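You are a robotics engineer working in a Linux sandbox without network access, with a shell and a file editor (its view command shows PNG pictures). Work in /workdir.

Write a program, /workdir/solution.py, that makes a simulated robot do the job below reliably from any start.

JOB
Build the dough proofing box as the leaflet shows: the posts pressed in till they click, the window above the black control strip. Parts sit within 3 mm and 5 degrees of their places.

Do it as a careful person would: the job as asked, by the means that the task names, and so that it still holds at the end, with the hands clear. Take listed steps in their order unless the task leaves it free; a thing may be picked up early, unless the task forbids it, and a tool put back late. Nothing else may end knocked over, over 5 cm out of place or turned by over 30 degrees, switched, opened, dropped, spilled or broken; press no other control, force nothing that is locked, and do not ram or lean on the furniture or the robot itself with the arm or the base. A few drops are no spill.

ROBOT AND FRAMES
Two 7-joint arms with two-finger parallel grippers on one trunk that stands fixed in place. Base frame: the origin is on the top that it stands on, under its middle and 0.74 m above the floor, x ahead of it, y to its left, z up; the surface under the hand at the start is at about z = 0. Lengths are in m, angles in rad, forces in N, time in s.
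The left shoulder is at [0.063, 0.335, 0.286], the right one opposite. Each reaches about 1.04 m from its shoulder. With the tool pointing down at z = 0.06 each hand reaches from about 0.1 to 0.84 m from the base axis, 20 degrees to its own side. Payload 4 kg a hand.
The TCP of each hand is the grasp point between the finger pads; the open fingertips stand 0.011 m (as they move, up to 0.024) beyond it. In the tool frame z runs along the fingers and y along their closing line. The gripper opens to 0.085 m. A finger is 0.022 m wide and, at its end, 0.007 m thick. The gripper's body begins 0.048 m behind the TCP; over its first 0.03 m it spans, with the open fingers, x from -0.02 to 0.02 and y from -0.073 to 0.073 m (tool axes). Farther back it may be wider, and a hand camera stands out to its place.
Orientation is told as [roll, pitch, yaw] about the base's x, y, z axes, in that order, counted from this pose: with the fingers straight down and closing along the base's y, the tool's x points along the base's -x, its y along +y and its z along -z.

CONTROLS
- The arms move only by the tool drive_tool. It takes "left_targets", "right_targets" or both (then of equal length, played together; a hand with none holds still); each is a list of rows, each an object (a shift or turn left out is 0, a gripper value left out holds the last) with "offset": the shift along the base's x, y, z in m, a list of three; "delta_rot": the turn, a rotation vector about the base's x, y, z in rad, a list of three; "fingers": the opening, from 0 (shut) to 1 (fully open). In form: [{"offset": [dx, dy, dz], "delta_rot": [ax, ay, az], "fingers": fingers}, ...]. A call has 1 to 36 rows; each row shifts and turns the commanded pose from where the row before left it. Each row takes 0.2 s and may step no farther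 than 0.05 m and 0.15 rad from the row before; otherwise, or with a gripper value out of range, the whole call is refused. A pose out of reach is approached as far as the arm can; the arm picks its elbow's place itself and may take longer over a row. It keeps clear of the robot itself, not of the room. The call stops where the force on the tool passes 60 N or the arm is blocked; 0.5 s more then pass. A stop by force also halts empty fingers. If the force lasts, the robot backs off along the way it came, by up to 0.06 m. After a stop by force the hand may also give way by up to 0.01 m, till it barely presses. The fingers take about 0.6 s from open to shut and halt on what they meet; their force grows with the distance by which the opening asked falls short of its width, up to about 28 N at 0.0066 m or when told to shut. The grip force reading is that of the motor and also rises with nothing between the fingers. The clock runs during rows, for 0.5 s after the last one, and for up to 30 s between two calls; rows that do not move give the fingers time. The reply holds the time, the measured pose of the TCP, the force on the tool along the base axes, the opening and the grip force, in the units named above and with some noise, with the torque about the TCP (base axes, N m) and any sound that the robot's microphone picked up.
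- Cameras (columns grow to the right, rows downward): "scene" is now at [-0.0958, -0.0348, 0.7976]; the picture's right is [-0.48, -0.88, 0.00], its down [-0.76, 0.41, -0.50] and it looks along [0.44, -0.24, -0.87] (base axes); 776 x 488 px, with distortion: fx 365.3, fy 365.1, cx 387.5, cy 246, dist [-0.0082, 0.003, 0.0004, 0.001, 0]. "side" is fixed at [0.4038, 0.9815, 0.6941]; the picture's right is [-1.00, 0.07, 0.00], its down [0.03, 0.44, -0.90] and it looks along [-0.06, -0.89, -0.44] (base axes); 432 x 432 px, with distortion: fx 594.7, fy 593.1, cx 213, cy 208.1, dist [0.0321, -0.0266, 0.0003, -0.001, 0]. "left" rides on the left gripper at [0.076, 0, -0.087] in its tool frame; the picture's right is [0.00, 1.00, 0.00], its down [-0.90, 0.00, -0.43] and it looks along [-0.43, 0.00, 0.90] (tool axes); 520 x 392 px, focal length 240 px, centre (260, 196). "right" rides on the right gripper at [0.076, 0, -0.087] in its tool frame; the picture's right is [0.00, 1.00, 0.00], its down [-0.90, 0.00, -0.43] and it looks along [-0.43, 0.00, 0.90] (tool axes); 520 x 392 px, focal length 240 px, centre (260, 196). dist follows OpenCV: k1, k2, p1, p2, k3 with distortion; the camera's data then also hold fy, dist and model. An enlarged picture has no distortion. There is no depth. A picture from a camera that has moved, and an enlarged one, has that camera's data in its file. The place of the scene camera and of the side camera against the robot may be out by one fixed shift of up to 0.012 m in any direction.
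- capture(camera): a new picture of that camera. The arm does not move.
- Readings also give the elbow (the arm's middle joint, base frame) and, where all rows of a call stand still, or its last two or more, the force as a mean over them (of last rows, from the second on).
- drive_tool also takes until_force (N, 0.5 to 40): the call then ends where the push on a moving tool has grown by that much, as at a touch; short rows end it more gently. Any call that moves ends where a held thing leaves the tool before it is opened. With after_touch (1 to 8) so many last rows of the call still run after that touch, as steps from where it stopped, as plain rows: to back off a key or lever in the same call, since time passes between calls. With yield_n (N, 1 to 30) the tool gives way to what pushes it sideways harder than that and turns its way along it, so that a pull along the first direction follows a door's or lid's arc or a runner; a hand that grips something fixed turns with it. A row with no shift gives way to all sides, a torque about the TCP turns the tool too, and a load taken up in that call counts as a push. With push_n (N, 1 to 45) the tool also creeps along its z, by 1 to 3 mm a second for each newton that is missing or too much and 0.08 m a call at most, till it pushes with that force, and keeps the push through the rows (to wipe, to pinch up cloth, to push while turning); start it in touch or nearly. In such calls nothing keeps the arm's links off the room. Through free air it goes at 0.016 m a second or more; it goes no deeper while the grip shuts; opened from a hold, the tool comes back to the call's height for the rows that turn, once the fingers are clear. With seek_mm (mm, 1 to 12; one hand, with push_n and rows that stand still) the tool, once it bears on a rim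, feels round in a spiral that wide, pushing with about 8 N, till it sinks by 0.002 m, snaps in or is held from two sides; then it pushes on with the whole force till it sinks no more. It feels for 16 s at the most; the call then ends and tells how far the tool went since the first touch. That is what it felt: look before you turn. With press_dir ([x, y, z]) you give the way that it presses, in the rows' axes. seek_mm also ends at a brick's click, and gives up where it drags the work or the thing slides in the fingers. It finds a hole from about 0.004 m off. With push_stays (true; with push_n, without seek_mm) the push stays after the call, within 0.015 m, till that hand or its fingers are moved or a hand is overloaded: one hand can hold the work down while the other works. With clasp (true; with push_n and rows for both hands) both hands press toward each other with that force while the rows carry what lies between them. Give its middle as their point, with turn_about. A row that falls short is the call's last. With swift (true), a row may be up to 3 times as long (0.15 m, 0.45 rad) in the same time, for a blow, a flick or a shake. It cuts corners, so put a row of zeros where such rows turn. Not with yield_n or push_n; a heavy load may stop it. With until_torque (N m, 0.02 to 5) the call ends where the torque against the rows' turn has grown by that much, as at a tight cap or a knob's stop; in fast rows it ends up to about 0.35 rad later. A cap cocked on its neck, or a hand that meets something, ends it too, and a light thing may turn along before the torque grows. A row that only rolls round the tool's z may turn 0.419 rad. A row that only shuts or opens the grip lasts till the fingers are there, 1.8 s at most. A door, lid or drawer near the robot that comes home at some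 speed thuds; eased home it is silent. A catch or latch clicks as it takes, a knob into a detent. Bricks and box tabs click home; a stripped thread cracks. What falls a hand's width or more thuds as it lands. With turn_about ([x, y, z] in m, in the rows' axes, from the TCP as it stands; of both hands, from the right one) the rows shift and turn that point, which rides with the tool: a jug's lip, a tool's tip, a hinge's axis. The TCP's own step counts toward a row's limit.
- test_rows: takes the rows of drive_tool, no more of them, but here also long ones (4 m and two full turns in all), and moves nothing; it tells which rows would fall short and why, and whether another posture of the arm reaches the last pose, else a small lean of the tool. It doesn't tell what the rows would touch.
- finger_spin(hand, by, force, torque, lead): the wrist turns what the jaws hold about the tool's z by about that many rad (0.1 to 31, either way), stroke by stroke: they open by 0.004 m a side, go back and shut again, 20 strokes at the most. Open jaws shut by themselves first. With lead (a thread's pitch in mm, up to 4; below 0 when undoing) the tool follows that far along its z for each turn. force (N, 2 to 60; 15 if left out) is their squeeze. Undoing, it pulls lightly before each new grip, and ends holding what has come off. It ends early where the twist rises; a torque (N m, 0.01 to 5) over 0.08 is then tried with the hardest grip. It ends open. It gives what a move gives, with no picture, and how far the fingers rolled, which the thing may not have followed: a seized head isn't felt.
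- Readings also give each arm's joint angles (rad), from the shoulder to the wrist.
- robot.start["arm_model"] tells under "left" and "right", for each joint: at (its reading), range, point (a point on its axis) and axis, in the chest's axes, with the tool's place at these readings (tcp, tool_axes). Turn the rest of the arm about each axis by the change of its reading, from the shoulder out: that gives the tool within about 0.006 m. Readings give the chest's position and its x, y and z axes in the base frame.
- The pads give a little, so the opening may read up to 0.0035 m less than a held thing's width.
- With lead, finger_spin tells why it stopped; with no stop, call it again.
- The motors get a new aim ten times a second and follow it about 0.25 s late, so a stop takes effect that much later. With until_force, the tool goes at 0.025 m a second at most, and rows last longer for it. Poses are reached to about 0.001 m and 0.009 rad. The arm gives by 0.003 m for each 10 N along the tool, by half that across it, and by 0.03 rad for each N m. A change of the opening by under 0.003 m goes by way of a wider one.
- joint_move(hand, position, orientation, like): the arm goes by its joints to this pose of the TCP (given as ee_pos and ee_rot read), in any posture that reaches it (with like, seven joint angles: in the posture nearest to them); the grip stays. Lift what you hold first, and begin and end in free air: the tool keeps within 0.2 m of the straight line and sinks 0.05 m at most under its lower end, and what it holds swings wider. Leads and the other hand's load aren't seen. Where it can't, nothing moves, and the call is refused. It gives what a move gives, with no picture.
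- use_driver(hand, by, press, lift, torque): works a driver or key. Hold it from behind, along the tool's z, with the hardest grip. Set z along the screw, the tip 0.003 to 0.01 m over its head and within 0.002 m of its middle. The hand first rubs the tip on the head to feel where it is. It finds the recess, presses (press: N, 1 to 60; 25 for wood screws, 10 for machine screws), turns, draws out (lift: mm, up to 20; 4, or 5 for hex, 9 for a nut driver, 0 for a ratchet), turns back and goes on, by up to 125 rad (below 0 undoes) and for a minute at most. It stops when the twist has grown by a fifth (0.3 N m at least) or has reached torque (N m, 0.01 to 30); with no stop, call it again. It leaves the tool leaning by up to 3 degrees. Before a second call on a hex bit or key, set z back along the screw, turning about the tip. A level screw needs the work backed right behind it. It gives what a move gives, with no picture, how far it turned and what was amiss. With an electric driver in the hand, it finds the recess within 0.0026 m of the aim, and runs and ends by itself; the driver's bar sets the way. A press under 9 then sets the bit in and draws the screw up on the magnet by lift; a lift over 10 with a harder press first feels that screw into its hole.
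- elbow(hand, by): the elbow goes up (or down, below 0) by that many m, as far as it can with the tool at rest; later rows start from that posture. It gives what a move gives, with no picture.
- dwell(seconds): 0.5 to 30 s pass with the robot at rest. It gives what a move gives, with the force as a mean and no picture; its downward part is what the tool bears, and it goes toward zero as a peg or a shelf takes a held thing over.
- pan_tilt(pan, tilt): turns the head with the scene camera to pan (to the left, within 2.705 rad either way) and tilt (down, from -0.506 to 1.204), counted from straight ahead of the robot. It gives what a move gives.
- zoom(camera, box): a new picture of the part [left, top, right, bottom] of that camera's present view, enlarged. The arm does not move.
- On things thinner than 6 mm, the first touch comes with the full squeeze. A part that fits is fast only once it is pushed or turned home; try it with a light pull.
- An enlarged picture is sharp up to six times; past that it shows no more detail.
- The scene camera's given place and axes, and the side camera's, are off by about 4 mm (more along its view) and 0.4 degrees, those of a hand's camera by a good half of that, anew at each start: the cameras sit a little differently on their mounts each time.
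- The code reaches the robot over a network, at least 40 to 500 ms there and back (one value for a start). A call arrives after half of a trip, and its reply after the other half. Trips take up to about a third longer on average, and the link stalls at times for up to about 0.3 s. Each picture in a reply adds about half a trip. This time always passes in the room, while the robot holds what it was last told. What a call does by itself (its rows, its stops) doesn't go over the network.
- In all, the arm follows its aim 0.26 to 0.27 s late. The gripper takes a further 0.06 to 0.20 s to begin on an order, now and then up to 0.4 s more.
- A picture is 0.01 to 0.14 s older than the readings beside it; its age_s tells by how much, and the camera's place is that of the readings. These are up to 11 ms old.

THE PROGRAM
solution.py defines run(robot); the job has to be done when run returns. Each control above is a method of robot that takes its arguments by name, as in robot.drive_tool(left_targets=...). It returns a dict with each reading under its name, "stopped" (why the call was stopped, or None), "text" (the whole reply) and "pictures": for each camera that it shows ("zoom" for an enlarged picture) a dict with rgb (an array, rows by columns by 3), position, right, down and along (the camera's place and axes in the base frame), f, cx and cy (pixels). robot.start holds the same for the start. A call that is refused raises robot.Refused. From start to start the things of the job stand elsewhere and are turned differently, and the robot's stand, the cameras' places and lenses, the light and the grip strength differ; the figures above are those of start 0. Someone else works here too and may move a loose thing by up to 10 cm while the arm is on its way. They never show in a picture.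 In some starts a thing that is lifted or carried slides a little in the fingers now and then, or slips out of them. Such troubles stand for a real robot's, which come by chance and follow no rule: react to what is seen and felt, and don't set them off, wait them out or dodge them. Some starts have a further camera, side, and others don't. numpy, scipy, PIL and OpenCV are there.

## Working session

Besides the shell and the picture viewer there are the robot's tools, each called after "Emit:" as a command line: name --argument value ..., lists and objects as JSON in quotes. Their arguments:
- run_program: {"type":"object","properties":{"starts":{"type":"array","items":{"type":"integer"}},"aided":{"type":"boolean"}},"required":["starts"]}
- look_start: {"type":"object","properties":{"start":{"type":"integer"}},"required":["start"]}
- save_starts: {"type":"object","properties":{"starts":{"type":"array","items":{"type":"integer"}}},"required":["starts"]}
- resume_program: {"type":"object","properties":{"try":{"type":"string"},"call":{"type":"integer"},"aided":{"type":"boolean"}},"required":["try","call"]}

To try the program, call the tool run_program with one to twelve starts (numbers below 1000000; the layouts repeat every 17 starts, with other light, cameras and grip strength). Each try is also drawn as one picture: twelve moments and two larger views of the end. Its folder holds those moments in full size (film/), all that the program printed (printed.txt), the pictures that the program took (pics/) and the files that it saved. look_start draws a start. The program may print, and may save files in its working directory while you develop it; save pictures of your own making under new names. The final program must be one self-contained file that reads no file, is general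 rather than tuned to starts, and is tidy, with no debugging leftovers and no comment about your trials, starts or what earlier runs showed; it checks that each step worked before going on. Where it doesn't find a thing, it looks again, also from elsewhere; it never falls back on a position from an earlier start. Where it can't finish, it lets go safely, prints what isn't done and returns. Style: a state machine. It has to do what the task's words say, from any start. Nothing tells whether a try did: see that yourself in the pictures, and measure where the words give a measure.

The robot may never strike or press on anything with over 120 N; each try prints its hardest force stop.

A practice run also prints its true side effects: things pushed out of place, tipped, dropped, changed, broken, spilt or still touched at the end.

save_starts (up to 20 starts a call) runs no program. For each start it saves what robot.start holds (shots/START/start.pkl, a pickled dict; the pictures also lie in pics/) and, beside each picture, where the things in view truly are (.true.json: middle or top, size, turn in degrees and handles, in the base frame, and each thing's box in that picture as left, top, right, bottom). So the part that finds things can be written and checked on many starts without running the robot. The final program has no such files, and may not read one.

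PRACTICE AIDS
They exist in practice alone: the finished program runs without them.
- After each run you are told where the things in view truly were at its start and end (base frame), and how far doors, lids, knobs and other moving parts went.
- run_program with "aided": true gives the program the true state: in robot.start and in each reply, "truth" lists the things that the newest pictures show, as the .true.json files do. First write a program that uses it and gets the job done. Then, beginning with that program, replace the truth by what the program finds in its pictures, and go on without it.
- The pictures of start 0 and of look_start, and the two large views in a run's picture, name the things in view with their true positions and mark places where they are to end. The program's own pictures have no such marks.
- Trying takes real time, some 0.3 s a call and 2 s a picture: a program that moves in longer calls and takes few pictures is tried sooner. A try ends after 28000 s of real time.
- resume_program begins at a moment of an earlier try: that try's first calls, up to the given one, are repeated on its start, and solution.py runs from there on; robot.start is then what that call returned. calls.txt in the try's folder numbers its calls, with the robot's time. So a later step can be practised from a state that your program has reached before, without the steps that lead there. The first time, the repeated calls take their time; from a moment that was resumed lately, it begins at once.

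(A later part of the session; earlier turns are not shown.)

```bash
cd /workdir && cat src/5_world.py src/6_builder.py src/debug.py
```

```text
# ---------------------------------------------------------------- what is where

FOUND = 0.55
STANDS = {"post stand": POST_STAND_SIZE, "panel stand": PANEL_STAND_SIZE}


class Eyes:
    """The cameras, with the corrections found for their mounts."""

    def __init__(self, link, arms):
        self.link, self.arms = link, arms
        self.whole = dict(link.readings["pictures"])
        self.mounts = {camera: np.zeros(6) for camera in ("scene", *arms)}
        self.taken_from = {side: arm.pose for side, arm in arms.items()}
        self.calibrated = set()

    def view(self, camera, shot):
        """The picture with the robot's own body hidden."""
        boxes = MAST[:1]
        for side, arm in self.arms.items():
            own = side == camera
            boxes = boxes + arm.links()[:2 if own else None] + arm.gripper()[:-1 if own else None]
        return View(shot, self.mounts[camera]).hide(boxes)

    def look(self, camera, boxes=()):
        """A new picture, enlarged on the boxes if any are given."""
        if boxes:
            aim = View(self.whole[camera], self.mounts[camera])
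            points = np.concatenate([shell(box, 1) for box in boxes])
            if camera in self.arms:
                points = apply(self.taken_from[camera] @ inverse(self.arms[camera].pose), points)
            size = np.array(aim.hidden.shape[::-1])
            pixels = np.clip(aim.project(points), 0, size)
            half = size / 2 * max((np.ptp(pixels, axis=0) / size).max(), 1 / 6)
            if half[0] < 0.45 * size[0]:
                middle = np.clip((pixels.min(0) + pixels.max(0)) / 2, half, size - half)
                box = np.round([*(middle - half), *(middle + half)]).astype(int).tolist()
                return self.view(camera, self.link.call("zoom", camera=camera, box=box)["pictures"]["zoom"])
        shot = self.link.call("capture", camera=camera)["pictures"][camera]
        if camera == "scene":
            self.whole[camera] = shot
        return self.view(camera, shot)


class World:
    """Where the table, the base, the stands and the parts are, and how to find them in a view."""

    def __init__(self, arms):
        self.arms = arms
        self.parts = parts_in_order()
        self.where = {}
        self.leaflets = []

    def pose(self, part):
        return (self.arms[part.holder].pose if part.holder in self.arms else self.where[part.holder]) @ part.offset

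    def on(self, holder):
        return [part for part in self.parts if part.holder == holder]

    def boxes(self, thing, pad=0.0):
        """The boxes of a thing that has been found and of the parts on it."""
        size = {"base": BASE_SIZE, **STANDS}.get(thing)
        return ([block(self.where[thing], size, pad)] if size else []) + self.part_boxes(self.on(thing), pad)

    def part_boxes(self, parts, pad=0.0):
        return [block(self.pose(part), part.kind.size, pad) for part in parts
                if part.holder in self.where or part.holder in self.arms]

    def room(self):
        """The walls, the leaflets and the robot's mast."""
        table = self.where["table"]
        walls = [Box(table @ frame(0.5, 1), np.array([0.5, 3, 3])), Box(table @ frame(0, -0.5), np.array([3, 0.5, 3]))]
        return walls + MAST + [Box(leaflet_board(pose) @ frame(0, LEAFLET_LENGTH / 2, -0.08),
                                   np.array([LEAFLET_WIDTH / 2, LEAFLET_LENGTH / 2, 0.08])) for pose in self.leaflets]

    def loose(self):
        """What lies on the table. Beyond the stands, and till they are found, anything may."""
        things = [thing for thing in self.where if thing != "table"]
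        known = all(stand in things for stand in STANDS)
        edge_y = max(self.where[stand][1, 3] for stand in STANDS) + 0.15 if known else -2
        unknown = Box(frame(0, edge_y + 2), np.array([2, 2, 0.18 if known else 0.28]))
        return [box for thing in things for box in self.boxes(thing)] + [unknown]

    def table_places(self, step, yaws):
        places = grid(np.arange(0.02 - TABLE_DEPTH, -0.02, step), np.arange(0.03, 1.6, step), 0, yaws)
        places[:, :3] = apply(self.where["table"], places[:, :3])
        return places

    def find_room(self, view):
        """Finds the table's corner between the two walls, and the leaflets that stand on it."""
        corners = grid(np.arange(0.55, 0.9, 0.02), np.arange(-1.5, -0.35, 0.02), 0, spread(0.12, 7))
        self.where["table"], score = search(view, table_cues, corners, 0.02, 0.04)
        places = self.table_places(0.012, spread(0.4, 9) - np.pi / 2)
        places = places[places[:, 0] > self.where["table"][0, 3] - 0.4]
        self.leaflets = []
        for _ in range(2):
            pose, leaflet_score = search(view, leaflet_cues, places, 0.012, 0.1)
            if leaflet_score > 0.45:
                self.leaflets.append(pose)
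                places = places[np.linalg.norm(places[:, :2] - pose[:2, 3], axis=1) > LEAFLET_WIDTH]
        return score > 0.4

    def looks(self, thing):
        """A thing's cues, the steps in place and in turn to search it by, and its edge model."""
        parts = self.on(thing)
        if thing == "base":
            posts = [part for part in parts if part.kind is POST]
            return (corner_cues if len(posts) == 4 else base_cues, 0.008, 0.1,
                    joined(base_edges, *[moved(post_edges, post.offset) for post in posts]))
        if thing == "post stand":
            return post_stand_cues([part.offset[0, 3] for part in parts]), 0.008, 0.1, top_edges(POST_STAND_SIZE, LIGHT)
        if thing == "panel stand":
            white = [(part.offset[1, 3], part.kind.size[0]) for part in parts if part.name != "window"]
            return panel_stand_cues(white), 0.008, 0.1, top_edges((*PANEL_STAND_SIZE[:2], SLOT_FLOOR), LIGHT)
        kind = parts[0].kind
        return *{PAN: (pan_cues, 0.007, 0.2), RACK: (rack_cues, 0.007, 0.1), LID: (lid_cues, 0.01, 0.12)}[kind], kind.edges

    def find(self, thing, view, reach=None):
        """Searches the view for a thing: within reach of where it was, or all over the table."""
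        cues, step, turn, _ = self.looks(thing)
        last = self.where.get(thing)
        if reach:
            offsets = np.arange(-reach, reach + step, step)
            yaws = np.arange(-1, 1, turn / np.pi * 2) * np.pi / 2 if reach > 0.05 else spread(3 * turn, 7)
            places = station(last)[:4] + grid(offsets, offsets, 0, yaws)
        else:
            heading = -np.pi / 2 if last is None else station(last)[3]
            places = self.table_places(step, heading + np.arange(-np.pi / 2, np.pi / 2, turn))
        others = [box for other in self.where if other not in (thing, "table") for box in self.boxes(other)]
        held = self.part_boxes([part for part in self.parts if part.holder in self.arms], 0.003)
        pose, score = search(view.without(held + ([] if reach or thing in STANDS else others)), cues, places, step, turn)
        if score > FOUND:
            self.where[thing] = pose
            if thing == "base":
                self.face_strip(view)
        return score > FOUND

    def face_strip(self, view):
        """Turns the base's frame round if the view shows the black strip on the other side."""
        places = station(self.where["base"])[:4] + grid(0, 0, 0, (0, np.pi))
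        scores = match(view, strip_cues(0), {LIGHT: view.layer(LIGHT, 0)}, places, 0)
        if scores[1] > max(scores[0], 0.3) and not self.on("base"):
            self.where["base"] = frame(*places[1])
        return scores.max() > 0.3

    def screens(self, thing):
        """The boxes that may screen a thing's own edges."""
        return [box for part in self.parts if part.name != thing
                for box in self.part_boxes([part], -0.002 if part.kind is POST and part.holder == thing == "base" else 0.002)]

    def measure(self, thing, view):
        """Fits a thing's edges in the view, starting from where it is thought to be."""
        last = self.where[thing]
        return fit([view], self.looks(thing)[3], lambda v, _: last @ frame(v[0], v[1], 0, v[2]),
                   (0.01, 0.01, 0.1), (0.005, 0.0025, 0.0014), self.screens(thing))

    def track(self, thing, view):
        """Brings a thing's pose up to date from a close view, wherever in it the thing is now."""
        last, fits = self.where[thing], []
        for reach in (0, 0.025, 0.15):
            if not reach or self.find(thing, view, reach):
                fits.append(self.measure(thing, view))
                self.where[thing] = last
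                if fits[-1].support > 0.9 and fits[-1].count >= 20:
                    break
        best = max(fits, key=lambda result: result.support * result.count)
        good = best.support > 0.6 and best.count >= 12
        if good:
            self.where[thing] = best.pose
        return good


# ---------------------------------------------------------------- the state machine

TOUCH_FORCE, CLICK_FORCE = 7.0, 32.0
HOVER = 0.007
MOST_TRIES = 5
Plan = namedtuple("Plan", "arm grip seat")


class Builder:
    """Each state is a method that does one step, checks it and gives the next state."""

    def __init__(self, robot):
        self.link = Link(robot)
        self.arms = {side: Arm(self.link, side) for side in ("left", "right")}
        self.eyes = Eyes(self.link, self.arms)
        self.world = World(self.arms)
        self.todo = list(self.world.parts)
        self.plan = None
        self.parked, self.at_rest = set(), {}

    def run(self):
        state = self.survey
        while state:
            try:
                state = state()
            except Trouble as trouble:
                print(f"Trouble: {trouble}")
                state = self.give_up if state != self.give_up else None

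    @property
    def part(self):
        return self.todo[0]

    @property
    def arm(self):
        return self.plan.arm

    # ------------------------------------------------------------ moving

    def travel(self, arm, goal, fingers=None):
        """Takes a hand, and what it holds, to a pose by a clear way. Tells whether it kept its load."""
        self.parked.discard(arm.side)
        held = self.world.on(arm.side)
        load = np.concatenate([shell(block(part.offset, part.kind.size), 0.04) for part in held] or [np.zeros((0, 3))])
        lowest = 0.065 - load[:, 2].min() if held else 0.2
        fixed, loose = self.fixed(arm), self.world.loose()
        if not held:
            arm.relax(fixed + loose)
        stations = arm.route(station(goal), fixed, loose, load, lowest)
        stopped = arm.drive(stations, pace=0.8 if held else 1.0, fingers=fingers)
        if held and not self.holding():
            return False
        if stopped or gap(arm.pose, goal)[0] > 0.015:
            raise Trouble(f"the {arm.side} arm didn't arrive ({stopped})")
        if not held:
            arm.relax(fixed + loose)
        return True

    def park(self, arm):
        """Takes an arm out to its own side, high over the table."""
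        if arm.side in self.parked:
            return
        swing, radius = grid(np.linspace(-0.2, 1.3, 7), (0.27, 0.34)).T
        azimuth = arm.outward * swing
        stations = np.column_stack([arm.shoulder + radius[:, None] * np.column_stack([np.cos(azimuth), np.sin(azimuth)]),
                                    np.full(len(swing), 0.36), azimuth, np.zeros(len(swing))])
        boxes = [Box(box.pose, box.half + 0.03) for box in self.world.room()[:2]]
        self.travel(arm, frame(*stations[np.argmin(arm.rate(stations, boxes, 0) - swing)]))
        self.parked.add(arm.side)
        self.at_rest[arm.side] = arm.body()

    def other(self, arm):
        return self.arms["left" if arm.side == "right" else "right"]

    def fixed(self, arm):
        """What no part of this arm may come near."""
        return self.world.room() + arm.links()[:1] + self.other(arm).body()

    def vantage(self, arm, point, height, heading=None):
        """The cost and the pose of the hand that best shows a point from this height."""
        yaw, pitch = grid(np.arange(-np.pi, np.pi, np.pi / 8), (0, -0.25, -0.5)).T
        turns = frame(yaw=yaw, pitch=pitch)[:, :3, :3]
        sight = turns @ [-0.2, 0, -1]
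        eyes = point + sight * (height / sight[:, 2:])
        stations = np.column_stack([eyes - turns @ CAMERA, yaw, pitch])
        turn = np.abs(wrap(yaw - (station(arm.pose)[3] if heading is None else heading)))
        cost = arm.rate(stations, self.fixed(arm), 0) + turn * (0.3 if heading is None else 2) - pitch
        return cost.min(), frame(*stations[np.argmin(cost)])

    # ------------------------------------------------------------ looking

    def lookouts(self, near):
        """Views of the table: by the head, then by the free hands, nearest to this point first."""
        pan, tilt = self.link.readings["head pan, tilt"]
        yield self.eyes.look("scene")
        table = self.world.where["table"]
        points = apply(table, grid((-0.55, -0.27), np.arange(0.25, 1.3, 0.33), 0))
        for point in sorted(points, key=lambda point: np.linalg.norm(point - near)):
            free = [arm for arm in self.arms.values() if not self.world.on(arm.side)]
            arm = min(free, key=lambda arm: np.linalg.norm(arm.shoulder - point[:2]))
            if not self.world.on(self.other(arm).side):
                self.park(self.other(arm))
            cost, pose = self.vantage(arm, point, 0.46)
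            if np.isfinite(cost):
                self.travel(arm, pose)
                yield self.eyes.look(arm.side)

    def find(self, things, near):
        missing = list(things)
        for view in self.lookouts(near):
            missing = [thing for thing in missing if not self.world.find(thing, view)]
            if not missing:
                return
        raise Trouble(f"can't find: {', '.join(missing)}")

    def holding(self):
        return abs(self.arm.reading("opening") - self.part.kind.width) < min(0.006, 0.6 * self.part.kind.width)

    def measure_hold(self):
        """Finds how the part sits between the fingers, where it can slide and swing."""
        part, hand = self.part, self.arm.pose
        view = self.eyes.look(self.arm.side, self.world.part_boxes([part], 0.012))
        spin = 0.05 if part.kind is LID else 1e-5
        result = fit([view], part.kind.edges, lambda v, _: hand @ frame(v[0], v[4], v[1], v[3], v[2]) @ part.offset,
                     (0.003, 0.003, 0.03, spin, 0.0003), (0.005, 0.0025, 0.001))
        self.last_hold = result
        if result.support > 0.5 and part.kind in (POST, RACK, LID):
            part.offset = inverse(hand) @ result.pose

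    def hand_at_seat(self):
        """The pose of the hand that puts the held part on its seat."""
        return self.world.where["base"] @ self.plan.seat @ inverse(self.part.offset)

    def height_over_seat(self):
        return self.world.pose(self.part)[2, 3] - self.plan.seat[2, 3]

    # ------------------------------------------------------------ states
< truncated lines 311-316 >
...s.values():
            self.park(arm)
        self.world.find_room(self.eyes.look("scene"))
        self.find(["base", "post stand", "panel stand", "lid", "rack", "pan"], apply(self.world.where["table"], (-0.5, 0.2, 0)))
        return self.choose

    def choose(self):
        """Picks the arm, the grip and the seat that suit the next part best."""
        if not self.todo:
            return self.finish
        part, kind = self.part, self.part.kind
        part.tries += 1
        if part.tries > MOST_TRIES:
            raise Trouble(f"the {part.name} won't go in")
        taken = [other.offset for other in self.world.on("base") if other.kind is kind]
        seats = np.array([seat @ frame(yaw=turn) for seat in part.seats for turn in np.arange(kind.symmetry) * 2 * np.pi / kind.symmetry
                          if all(gap(seat, other)[0] > 0.02 for other in taken)])
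        best = (np.inf, None)
        for leans, offsets in (((0,), (0,)), ((0, -0.15, -0.3, -0.45, 0.15, 0.3), kind.offsets)):
            offset, yaw, lean = grid(offsets, np.arange(kind.headings) * 2 * np.pi / kind.headings, leans).T
            grips = frame(offset, 0, kind.grip_height + 0.008 * np.abs(lean), yaw, lean)
            picks = station(self.world.pose(part) @ grips)
            places = station(self.world.where["base"] @ seats[:, None] @ grips).reshape(-1, 5)
            awkward = 4 * np.abs(lean) + 3 * np.maximum(lean, 0) + 40 * np.abs(offset) + 0.5 * np.abs(np.sin(yaw)) * (kind is POST)
            for arm in self.arms.values():
                boxes = self.world.room() + arm.links()[:1] + self.at_rest[self.other(arm).side]
                rise = max(kind.entry + 0.03, kind.look_height) + 0.01
                cost = (awkward + arm.rate(picks, boxes, rise) + arm.rate(places, boxes, min(rise, 0.16) - 0.02).reshape(len(seats), -1)
                        + 0.7 * (arm.side in self.parked) + 1.5 * (arm.side not in self.eyes.calibrated))
                seat, grip = np.unravel_index(np.argmin(cost), cost.shape)
                if cost.min() < best[0]:
                    best = (cost.min(), Plan(arm, grips[grip], seats[seat]))
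            if best[0] < 3.5:
                break
        if best[1] is None:
            raise Trouble(f"no arm can take the {part.name} to its seat")
        self.plan = best[1]
        self.plan_cost = best[0]
        self.park(self.other(self.arm))
        return self.approach if self.arm.side in self.eyes.calibrated else self.calibrate

    def calibrate(self):
        """Looks at the base from three sides, to find both it and how this hand's camera sits on its mount."""
        arm, world, views, seen = self.arm, self.world, [], []
        azimuth = np.arctan2(*(world.where["base"][:2, 3] - arm.shoulder)[::-1])
        first = np.copysign(1.2, wrap(station(arm.pose)[3] - azimuth))
        for turn, height in ((first, 0.27), (0, 0.34), (-first, 0.27)):
            self.travel(arm, self.vantage(arm, apply(world.where["base"], (0, 0, BASE_TOP)), height, azimuth + turn)[1], FULL_OPENING)
            self.link.call("dwell", seconds=0.5)
            views.append(self.eyes.look(arm.side, [block(world.where["base"], BASE_SIZE, 0.025)]))
            if not (world.find("base", views[-1], 0.025) and world.face_strip(views[-1])):
                self.find(["base"], world.where["base"][:3, 3])
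                return self.choose
            seen.append(world.where["base"])

        def mounted(values, view):
            view.remount(values[3:])
            return seen[-1] @ frame(values[0], values[1], 0, values[2])

        result = fit(views, world.looks("base")[3], mounted, [0.01, 0.01, 0.1] + [0.003] * 3 + [0.004] * 3,
                     (0.012, 0.008, 0.004, 0.002, 0.001), world.screens("base"))
        self.last_calibration = result
        if result.support > 0.7:
            world.where["base"], self.eyes.mounts[arm.side] = result.pose, result.values[3:]
            self.eyes.calibrated.add(arm.side)
            self.part.tries -= 1
        return self.choose

    def approach(self):
        """Goes over the part and looks at it twice on the way down."""
        part, arm, world = self.part, self.arm, self.world
        planned = world.pose(part)
        low = part.kind.size[2] - part.kind.grip_height + 0.04
        self.travel(arm, raised(planned @ self.plan.grip, part.kind.look_height), part.kind.gape)
        for height in (low, low):
            view = self.eyes.look(arm.side, world.boxes(part.holder, 0.03))
            if not world.track(part.holder, view):
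                return self.search
            shift, turn = gap(world.pose(part), planned)
            if shift > 0.035 or turn > 0.25:
                return self.choose
            arm.move(raised(world.pose(part) @ self.plan.grip, height))
        return self.grip

    def grip(self):
        """Lowers the open fingers around the part, shuts them and lifts it clear."""
        part, arm = self.part, self.arm
        target = self.world.pose(part) @ self.plan.grip
        arm.move(target, until_force=TOUCH_FORCE)
        if arm.pose[2, 3] < target[2, 3] + 0.004:
            arm.settle(target)
            arm.set_fingers(0)
            if self.holding():
                offset = inverse(arm.pose) @ self.world.pose(part)
                nominal = inverse(self.plan.grip)
                slide = (offset @ self.plan.grip)
                self.source = part.holder
                part.holder, part.offset = arm.side, frame(slide[0, 3], 0, slide[2, 3], 0, station(slide)[4]) @ nominal
                if part.name in self.world.where:
                    del self.world.where[part.name]
                arm.move(raised(arm.pose, 0.035), pace=0.25)
                return self.carry if self.holding() else self.lost
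            arm.set_fingers(part.kind.gape)
        arm.move(raised(target, part.kind.look_height))
        return self.choose

    def carry(self):
        """Takes the part over its seat and looks at the base from there."""
        part, arm, world = self.part, self.arm, self.world
        self.measure_hold()
        height = max(part.kind.entry + 0.02, 0.1) - self.plan.seat[2, 3]
        if not self.travel(arm, raised(self.hand_at_seat(), height)):
            return self.lost
        if part.kind is not LID and not world.track("base", self.eyes.look(arm.side, world.boxes("base", 0.02))):
            raise Trouble("lost the base")
        return self.align

    def align(self):
        """Holds the part just over its seat and corrects for how it sits in the fingers."""
        hover = self.part.kind.entry + HOVER - self.plan.seat[2, 3]
        self.arm.move(raised(self.hand_at_seat(), hover + 0.005), pace=0.5)
        self.measure_hold()
        self.arm.settle(raised(self.hand_at_seat(), hover))
        return self.seat if self.holding() else self.lost

    def seat(self):
        """Lowers the part by touch till it rests on its seat, or clicks into it."""
        part, arm = self.part, self.arm
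        target = self.hand_at_seat()
        self.link.sounds = ""
        inside = part.kind.entry - 0.006 - self.plan.seat[2, 3]
        heights = [*np.linspace(inside, 0.006, 1 + int(inside / 0.03)), -0.004] if inside > 0.006 else [-0.004]
        for height in heights:
            slow = height in (heights[0], heights[-1])
            force = CLICK_FORCE if part.kind is POST and height < 0 else TOUCH_FORCE
            if arm.move(raised(target, height), pace=0.05 if slow else 0.12, until_force=force):
                break
        if not self.holding():
            return self.lost
        if self.height_over_seat() < 0.003:
            return self.release
        part.tries += 1
        if part.tries > MOST_TRIES:
            raise Trouble(f"the {part.name} won't go in")
        arm.move(raised(target, part.kind.entry + 0.02 - self.plan.seat[2, 3]), pace=0.3)
        return self.carry

    def release(self):
        part, arm = self.part, self.arm
        arm.set_fingers(part.kind.gape)
        part.holder, part.offset = "base", self.plan.seat
        arm.move(raised(arm.pose, part.kind.look_height), pace=0.7)
        return self.check

    def check(self):
        self.world.track("base", self.eyes.look(self.arm.side, self.world.boxes("base", 0.02)))
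        self.todo.pop(0)
        return self.choose

    def lost(self):
        part, arm = self.part, self.arm
        part.holder, part.offset = part.name, np.eye(4)
        self.near = arm.pose[:3, 3] * [1, 1, 0]
        self.eyes.look(arm.side)
        arm.move(raised(arm.pose, 0.1), fingers=FULL_OPENING)
        self.eyes.look(arm.side)
        self.eyes.look("scene")
        if part.kind not in (PAN, RACK, LID):
            raise Trouble(f"dropped the {part.name}")
        return self.search

    def search(self):
        part = self.part
        near = self.world.where[part.holder][:3, 3] if part.holder in self.world.where else self.near
        self.find([part.holder], near)
        return self.choose

    def finish(self):
        for arm in self.arms.values():
            self.park(arm)
        print("The proofing box is built.")

    def give_up(self):
        print("Not done: " + ", ".join(part.name for part in self.todo))


def run(robot):
    Builder(robot).run()


# ================= development hooks (not part of the final program)
import pickle, time, copy, traceback, builtins
np.set_printoptions(precision=4, suppress=True, linewidth=200)
D = type("D", (), dict(n=0, state="", b=None, truth=[], t0=time.time(), cpu=0))
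NAMES = {"base": "proofer base", "pan": "water pan", "rack": "slatted rack", "lid": "proofer lid", "post stand": "post stand", "panel stand": "panel stand",
         "post": "corner post", "back panel": "long back panel", "side panel": "short side panel", "window": "clear window panel"}
_log = []
def print(*a):
    with open("log.txt", "a") as f: builtins.print(*a, file=f)
    if str(a[0]).startswith(("Trouble", "Not done", "The proof")): builtins.print(*a)
_run = run
def run(robot):
    try: _run(robot)
    except Exception:
        print(traceback.format_exc()); builtins.print(traceback.format_exc()[-300:])
def fmt(p):
    s = station(p); return "(%.4f %.4f %.4f y%.1f p%.1f)" % (*s[:3], np.degrees(s[3]), np.degrees(s[4]))
def versus(name, pose, h):
    L = [t for t in D.truth if t["name"] == NAMES[name.rstrip(" 1234")]]
    if not L: return ""
    c = apply(pose, (0, 0, h / 2)); t = min(L, key=lambda t: np.linalg.norm(c - t["centre"]))
    e = (np.array(t["centre"]) - c) @ pose[:3, :3] * 1e3
    return " TRUE-EST(%.1f %.1f %.1f y%.1f tilt%d)" % (*e, wrap(t["yaw"] - np.degrees(station(pose)[3]), 90), t["tilt"])
def hook(cls, name):
    def deco(f):
        old = getattr(cls, name)
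        def new(self, *a, **k): return f(old, self, *a, **k)
        new.__name__ = name; setattr(cls, name, new)
    return deco
@hook(Link, "call")
def _(old, self, control, **a):
    r = old(self, control, **a); D.n += 1
    if "truth" in r and r.get("pictures"): D.truth = r["truth"]
    if control == "drive_tool":
        h = "left" if "left_targets" in a else "right"
        extra = [(k, v) for k, v in r.items() if k not in self.robot.start and "allow" not in k and "so far" not in k and not k.startswith("stopped")]
        if r["stopped"] or extra or "until_force" in a or "push_n" in a or "fingers" in a[h + "_targets"][0] and len(a[h + "_targets"]) == 1:
            print("      #%d" % D.n, h[0], fmt(D.b.arms[h].pose), "F", r[h + "_wrist_force"], "op", r[h + "_opening"], str(r["stopped"] or "")[:70], extra or "")
    return r
@hook(Eyes, "view")
def _(old, self, camera, shot):
    v = old(self, camera, shot); b = D.b
    part = b.todo[0].name if b.todo else "end"
    d = dict(shot={**shot, "rgb": cv2.imencode(".png", np.asarray(shot["rgb"]))[1]}, camera=camera, mount=self.mounts[camera].copy(), truth=D.truth,
             readings={k: x for k, x in self.link.readings.items() if k not in ("pictures", "text", "truth")}, model=self.link.robot.start.get("arm_model"),
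             where=copy.deepcopy(b.world.where), leaflets=list(b.world.leaflets), parts=[(p.holder, p.offset.copy()) for p in b.world.parts], part=part, state=D.state,
             plan=b.plan and (b.plan.arm.side, b.plan.grip, b.plan.seat))
    pickle.dump(d, open("v%03d_%s_%s_%s.pkl" % (D.n, part.replace(" ", ""), D.state, camera), "wb"))
    return v
_fit, _search = fit, search
def fit(*a, **k):
    D.fit = _fit(*a, **k); return D.fit
def search(*a, **k):
    D.search = _search(*a, **k); return D.search
def height(w, thing):
    return {"base": BASE_SIZE, **STANDS}[thing][2] if thing in ("base", *STANDS) else w.on(thing)[0].kind.size[2]
@hook(World, "find")
def _(old, self, thing, view, reach=None):
    r = old(self, thing, view, reach)
    print("    #%d find" % D.n, thing, reach, "%.2f" % D.search[1], (fmt(self.where[thing]) + versus(thing, self.where[thing], height(self, thing))) if r else "NO"); return r
@hook(World, "measure")
def _(old, self, thing, view):
    r = old(self, thing, view)
    print("    #%d measure" % D.n, thing, "%.2f/%d" % (D.fit.support, D.fit.count), np.round(D.fit.values * 1e3, 1), versus(thing, D.fit.pose, height(self, thing))); return r
@hook(World, "find_room")
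def _(old, self, view):
    r = old(self, view); print("    room", r, fmt(self.where["table"]), [fmt(p) for p in self.leaflets]); return r
@hook(Builder, "measure_hold")
def _(old, self, *a):
    before = self.world.pose(self.part); r = old(self, *a); p = self.part
    print("    #%d hold" % D.n, "%.2f/%d" % (D.fit.support, D.fit.count), np.round(D.fit.values * 1e3, 1), "before", versus(p.name, before, p.kind.size[2]), "after", versus(p.name, self.world.pose(p), p.kind.size[2]))
    if D.state == "align" and EXTRA: self.eyes.look("scene", self.world.part_boxes([p], 0.03))
    return r
EXTRA = True
for _name in STATES if "STATES" in globals() else "survey choose calibrate approach grip carry align seat release check lost search finish give_up".split():
    @hook(Builder, _name)
    def _(old, self, name=_name):
        D.state, D.b = name, self
        print("#%d t=%.0f real=%.0f %s %s" % (D.n, self.link.readings["clock"], time.time() - D.t0, name.upper(), self.todo[0].name if self.todo else ""))
        r = old(self)
        if name == "choose" and self.todo and self.plan: print("    plan", self.plan.arm.side, "grip", fmt(self.plan.grip), "seat", fmt(self.plan.seat), "cost %.2f" % getattr(self, "plan_cost", 0))
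        if name == "calibrate": print("    mount %.2f/%d" % (D.fit.support, D.fit.count), np.round(self.eyes.mounts[self.arm.side] * 1e3, 2), versus("base", self.world.where["base"], 0.039))
        if name == "seat" and self.part.holder in self.arms: print("    over seat %.1f" % (1e3 * self.height_over_seat()), self.link.sounds.split())
        if name == "check":
            for p in self.world.on("base")[-1:]: print("    placed", p.name, versus(p.name, self.world.pose(p), p.kind.size[2]))
        return r
```

```bash
cd /workdir && sed -n '/states$/,/def choose/p' src/6_builder.py; cat tmp/ed.py tmp/lib.py tmp/v.py tmp/lg.sh; ls runs | tail -12; ls runs/010_start15 | head -150 | tr '\n' ' '
```

```text
    # ------------------------------------------------------------ states

    def survey(self):
        """Finds the walls, clears the head's view and finds every thing of the job."""
        if not self.world.find_room(self.eyes.view("scene", self.eyes.whole["scene"])):
            raise Trouble("can't make out the table")
        for arm in self.arms.values():
            self.park(arm)
        self.world.find_room(self.eyes.look("scene"))
        self.find(["base", "post stand", "panel stand", "lid", "rack", "pan"], apply(self.world.where["table"], (-0.5, 0.2, 0)))
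        return self.choose

    def choose(self):
def ed(f,*pairs):
    p='/workdir/src/'+f; s=open(p).read()
    for a,b in zip(pairs[::2],pairs[1::2]):
        assert s.count(a)==1,(f,s.count(a),a)
        s=s.replace(a,b)
    open(p,'w').write(s)
def fn(f,name,new,cls=None):
    """replace a whole def (or add after, if new starts with +)"""
    import re
    p='/workdir/src/'+f; L=open(p).read().split('\n'); k=0
    if cls: k=[i for i,l in enumerate(L) if l.startswith('class '+cls)][0]
    i=[i for i,l in enumerate(L) if i>=k and re.match(r'\s*def '+name+r'\(',l)][0]
    ind=len(L[i])-len(L[i].lstrip()); j=i+1
    while j<len(L) and (not L[j].strip() or len(L[j])-len(L[j].lstrip())>ind): j+=1
    while not L[j-1].strip(): j-=1
    if new.startswith('+'): L[j:j]=['']*(1 if ind else 2)+new[1:].strip('\n').split('\n')
    elif not new: del L[i:j+(1 if ind else 2)]
    else: L[i:j]=new.strip('\n').split('\n')
    open(p,'w').write('\n'.join(L))
import sys,pickle,time,glob,copy,os
exec(''.join(open(f).read() for f in sorted(glob.glob('/workdir/src/[1-9]_*.py'))))
np.set_printoptions(precision=3,suppress=True,linewidth=200)
NAMES = {"base": "proofer base", "pan": "water pan", "rack": "slatted rack", "lid": "proofer lid", "post stand": "post stand", "panel stand": "panel stand",
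         "post": "corner post", "back panel": "long back panel", "side panel": "short side panel", "window": "clear window panel"}
def fmt(p):
    s = station(p); return "(%.4f %.4f %.4f y%.1f p%.1f)" % (*s[:3], np.degrees(s[3]), np.degrees(s[4]))
def versus(T,name, pose, h):
    L = [t for t in T if t["name"] == NAMES[name.rstrip(" 1234")]]
    if not L: return ""
    c = apply(pose, (0, 0, h / 2)); t = min(L, key=lambda t: np.linalg.norm(c - t["centre"]))
    e = (np.array(t["centre"]) - c) @ pose[:3, :3] * 1e3
    return " T-E(%.1f %.1f %.1f y%.1f tilt%d)" % (*e, wrap(t["yaw"] - np.degrees(station(pose)[3]), 90), t["tilt"])
class S: pass
def load(f):
    if not os.path.exists(f): f=sorted(glob.glob('/workdir/runs/'+f.replace(':','*/v')+'*.pkl'))[0]
    d=pickle.load(open(f,'rb')); s=S(); s.d=d; s.f=f
    d['shot']['rgb']=cv2.imdecode(d['shot']['rgb'],1)
    rb=S(); rb.start={**d['readings'],'arm_model':d['model'],'pictures':{}}
    s.b=b=Builder(rb); w=s.w=b.world; w.where=d['where']; w.leaflets=d['leaflets']
    for p,(h,o) in zip(w.parts,d['parts']): p.holder,p.offset=h,o
    b.eyes.mounts[d['camera']]=d['mount']; s.v=b.eyes.view(d['camera'],d['shot']); s.T=d['truth']
    s.part=([p for p in w.parts if p.name==d['part']] or [None])[0]
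    if s.part: b.todo=w.parts[w.parts.index(s.part):]
    if d['plan']: b.plan=Plan(b.arms[d['plan'][0]],*d['plan'][1:3])
    return s
def canvas(s,k=2,mask=True):
    img=np.clip(s.v.rgb[:,:,::-1],0,255).astype('u1'); s.k=k
    img=cv2.resize(img,None,fx=k,fy=k,interpolation=cv2.INTER_CUBIC)
    if mask:
        c,_=cv2.findContours(cv2.resize(s.v.hidden,None,fx=k,fy=k,interpolation=cv2.INTER_NEAREST),cv2.RETR_LIST,cv2.CHAIN_APPROX_SIMPLE); cv2.drawContours(img,c,-1,(255,0,255),1)
    cv2.putText(img,'/'.join(s.f.split('/')[-2:])[:-4],(3,14),0,0.5,(0,0,255),1); s.img=img; return img
def dots(s,pix,col,r=1):
    for p in pix:
        if np.isfinite(p).all() and np.abs(p).max()<9999: cv2.circle(s.img,tuple(np.round((p*s.k-0.5)*16).astype(int)),int(r*16),col,-1,cv2.LINE_AA,4)
def edges(s,model,pose,reach=0.003,screens=()):
    E=Edges(*map(np.concatenate,zip(*model(apply(inverse(pose),s.v.eye)))))
    dots(s,s.v.project(apply(pose,E.point)),(0,255,0),0.8)
    if reach: dots(s,trace(s.v,model,pose,reach,screens)[1],(0,0,255),0.8)
def wire(s,b,col=(255,128,0)):
    P=s.v.project(apply(b.pose,grid(both(1),both(1),both(1))*b.half))*s.k
    for i in range(8):
        for k in(1,2,4):
            if not i&k: cv2.line(s.img,tuple(np.clip(P[i],-9999,9999).astype(int)),tuple(np.clip(P[i|k],-9999,9999).astype(int)),col,1)
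def tile(ims,cols,out='/workdir/tmp/a.png'):
    H=max(i.shape[0] for i in ims); W=max(i.shape[1] for i in ims); M=np.zeros(((len(ims)+cols-1)//cols*H,cols*W,3),np.uint8)
    for k,i in enumerate(ims): r,c=divmod(k,cols); M[r*H:r*H+i.shape[0],c*W:c*W+i.shape[1]]=i
    cv2.imwrite(out,M)
def tpose(s,name):
    L=[t for t in s.T if t['name']==NAMES[name]]
    return L and frame(*L[0]['centre'][:2],0,np.radians(L[0]['yaw']))
# usage: v.py cols scale run:tag ...
exec(open('/workdir/tmp/lib.py').read())
ims=[]
for a in sys.argv[3:]:
    s=load(a); ims.append(canvas(s,float(sys.argv[2])))
tile(ims,int(sys.argv[1]))
#!/bin/bash
# usage: lg.sh run from to [extra grep -v]
sed -e 's/TRUE-EST/TE/g; s/stopped in row [0-9]* (\(left\|right\) hand): //; s/the force on the tool changed by as\( m[uch]*\)\?/TOUCH/; s/\[(.left_mean force.*//; s/ 0.0000//g; s/ real=[0-9]*//; s/ p-\?0.0)/)/g; s/ tilt0//g; s/  */ /g' /workdir/runs/$1/log.txt | awk -v a=$2 -v b=$3 '{ if (match($0,/#[0-9]+/)) n=substr($0,RSTART+1,RLENGTH-1)+0; if (n>=a && n<=b) print }' | grep -v "CHOOSE\|RELEASE\|CHECK\|GRIP\|SEAT${4:+\|$4}" | cut -c1-170
006_start5
008_start3
008_start5
008_start8
009_start15
009_start3
009_start5
009_start9
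010_start15
010_start3
010_start5
010_start9
calls.txt film film.png log.txt pics printed.txt solution.py v000_pan_survey_scene.pkl v006_pan_survey_scene.pkl v007_pan_survey_scene.pkl v010_pan_calibrate_right.pkl v014_pan_calibrate_right.pkl v017_pan_calibrate_right.pkl v019_pan_approach_right.pkl v021_pan_approach_right.pkl v029_pan_carry_right.pkl v031_pan_carry_right.pkl v033_pan_align_right.pkl v034_pan_align_scene.pkl v041_pan_check_right.pkl v044_rack_approach_right.pkl v046_rack_approach_right.pkl v054_rack_carry_right.pkl v056_rack_carry_right.pkl v058_rack_align_right.pkl v059_rack_align_scene.pkl v066_rack_check_right.pkl v069_post1_approach_right.pkl v071_post1_approach_right.pkl v079_post1_carry_right.pkl v081_post1_carry_right.pkl v083_post1_align_right.pkl v084_post1_align_scene.pkl v092_post1_check_right.pkl v094_post2_approach_right.pkl v096_post2_approach_right.pkl v104_post2_carry_right.pkl v106_post2_carry_right.pkl v108_post2_align_right.pkl v109_post2_align_scene.pkl v116_post2_carry_right.pkl v118_post2_carry_right.pkl v120_post2_align_right.pkl v121_post2_align_scene.pkl v129_post2_check_right.pkl v135_post3_calibrate_left.pkl v138_post3_calibrate_left.pkl v142_post3_calibrate_left.pkl v145_post3_calibrate_left.pkl v148_post3_calibrate_left.pkl v152_post3_calibrate_left.pkl v155_post3_calibrate_left.pkl v158_post3_calibrate_left.pkl v162_post3_calibrate_left.pkl v164_post3_approach_left.pkl v166_post3_approach_left.pkl v174_post3_carry_left.pkl v176_post3_carry_left.pkl v178_post3_align_left.pkl v179_post3_align_scene.pkl v187_post3_check_left.pkl v189_post4_approach_left.pkl v191_post4_approach_left.pkl v199_post4_carry_left.pkl v201_post4_carry_left.pkl v203_post4_align_left.pkl v204_post4_align_scene.pkl v212_post4_check_left.pkl v214_backpanel_approach_left.pkl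 v216_backpanel_approach_left.pkl v224_backpanel_carry_left.pkl v226_backpanel_carry_left.pkl v228_backpanel_align_left.pkl v229_backpanel_align_scene.pkl v240_backpanel_check_left.pkl v242_sidepanel1_approach_left.pkl v244_sidepanel1_approach_left.pkl v252_sidepanel1_carry_left.pkl v254_sidepanel1_carry_left.pkl v256_sidepanel1_align_left.pkl v257_sidepanel1_align_scene.pkl v263_sidepanel1_carry_left.pkl v265_sidepanel1_carry_left.pkl v267_sidepanel1_align_left.pkl v268_sidepanel1_align_scene.pkl v272_sidepanel1_carry_left.pkl v274_sidepanel1_carry_left.pkl v276_sidepanel1_align_left.pkl v277_sidepanel1_align_scene.pkl v288_sidepanel1_check_left.pkl v290_sidepanel2_approach_left.pkl v292_sidepanel2_approach_left.pkl v300_sidepanel2_carry_left.pkl v302_sidepanel2_carry_left.pkl v304_sidepanel2_align_left.pkl v305_sidepanel2_align_scene.pkl v316_sidepanel2_check_left.pkl v318_window_approach_left.pkl v320_window_approach_left.pkl v328_window_carry_left.pkl v330_window_carry_left.pkl v332_window_align_left.pkl v333_window_align_scene.pkl v339_window_carry_left.pkl v341_window_carry_left.pkl v343_window_align_left.pkl v344_window_align_scene.pkl v355_window_check_left.pkl v357_lid_approach_left.pkl v359_lid_approach_left.pkl v367_lid_carry_left.pkl v370_lid_align_left.pkl v371_lid_align_scene.pkl v378_lid_check_left.pkl 
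```

View /workdir/start0/pics/000_scene.png

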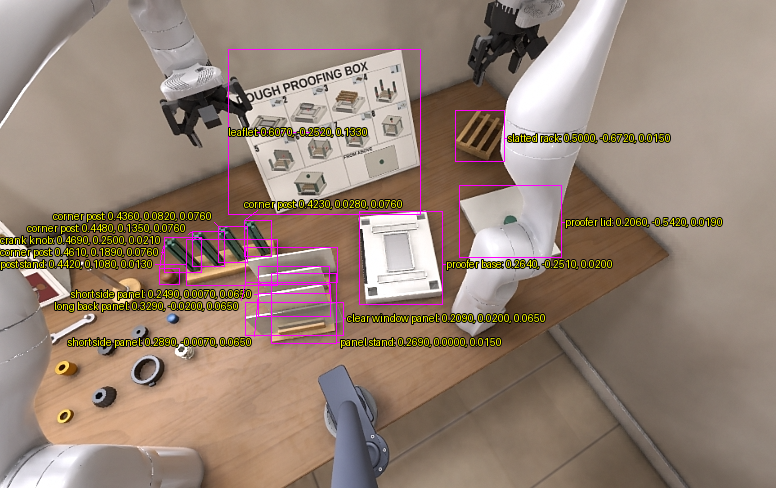

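```bash
cd /workdir && python3 tmp/v.py 3 1.0 010_start15:031 010_start15:033 010_start15:041 010_start15:058 010_start15:066 010_start15:079 010_start15:081 010_start15:083 010_start15:212 && cp tmp/a.png tmp/b.png && python3 tmp/v.py 3 1.0 010_start15:214 010_start15:216 010_start15:226 010_start15:228 010_start15:256 010_start15:332 010_start15:355 010_start15:370 010_start15:378
```

```text
(no output)
```

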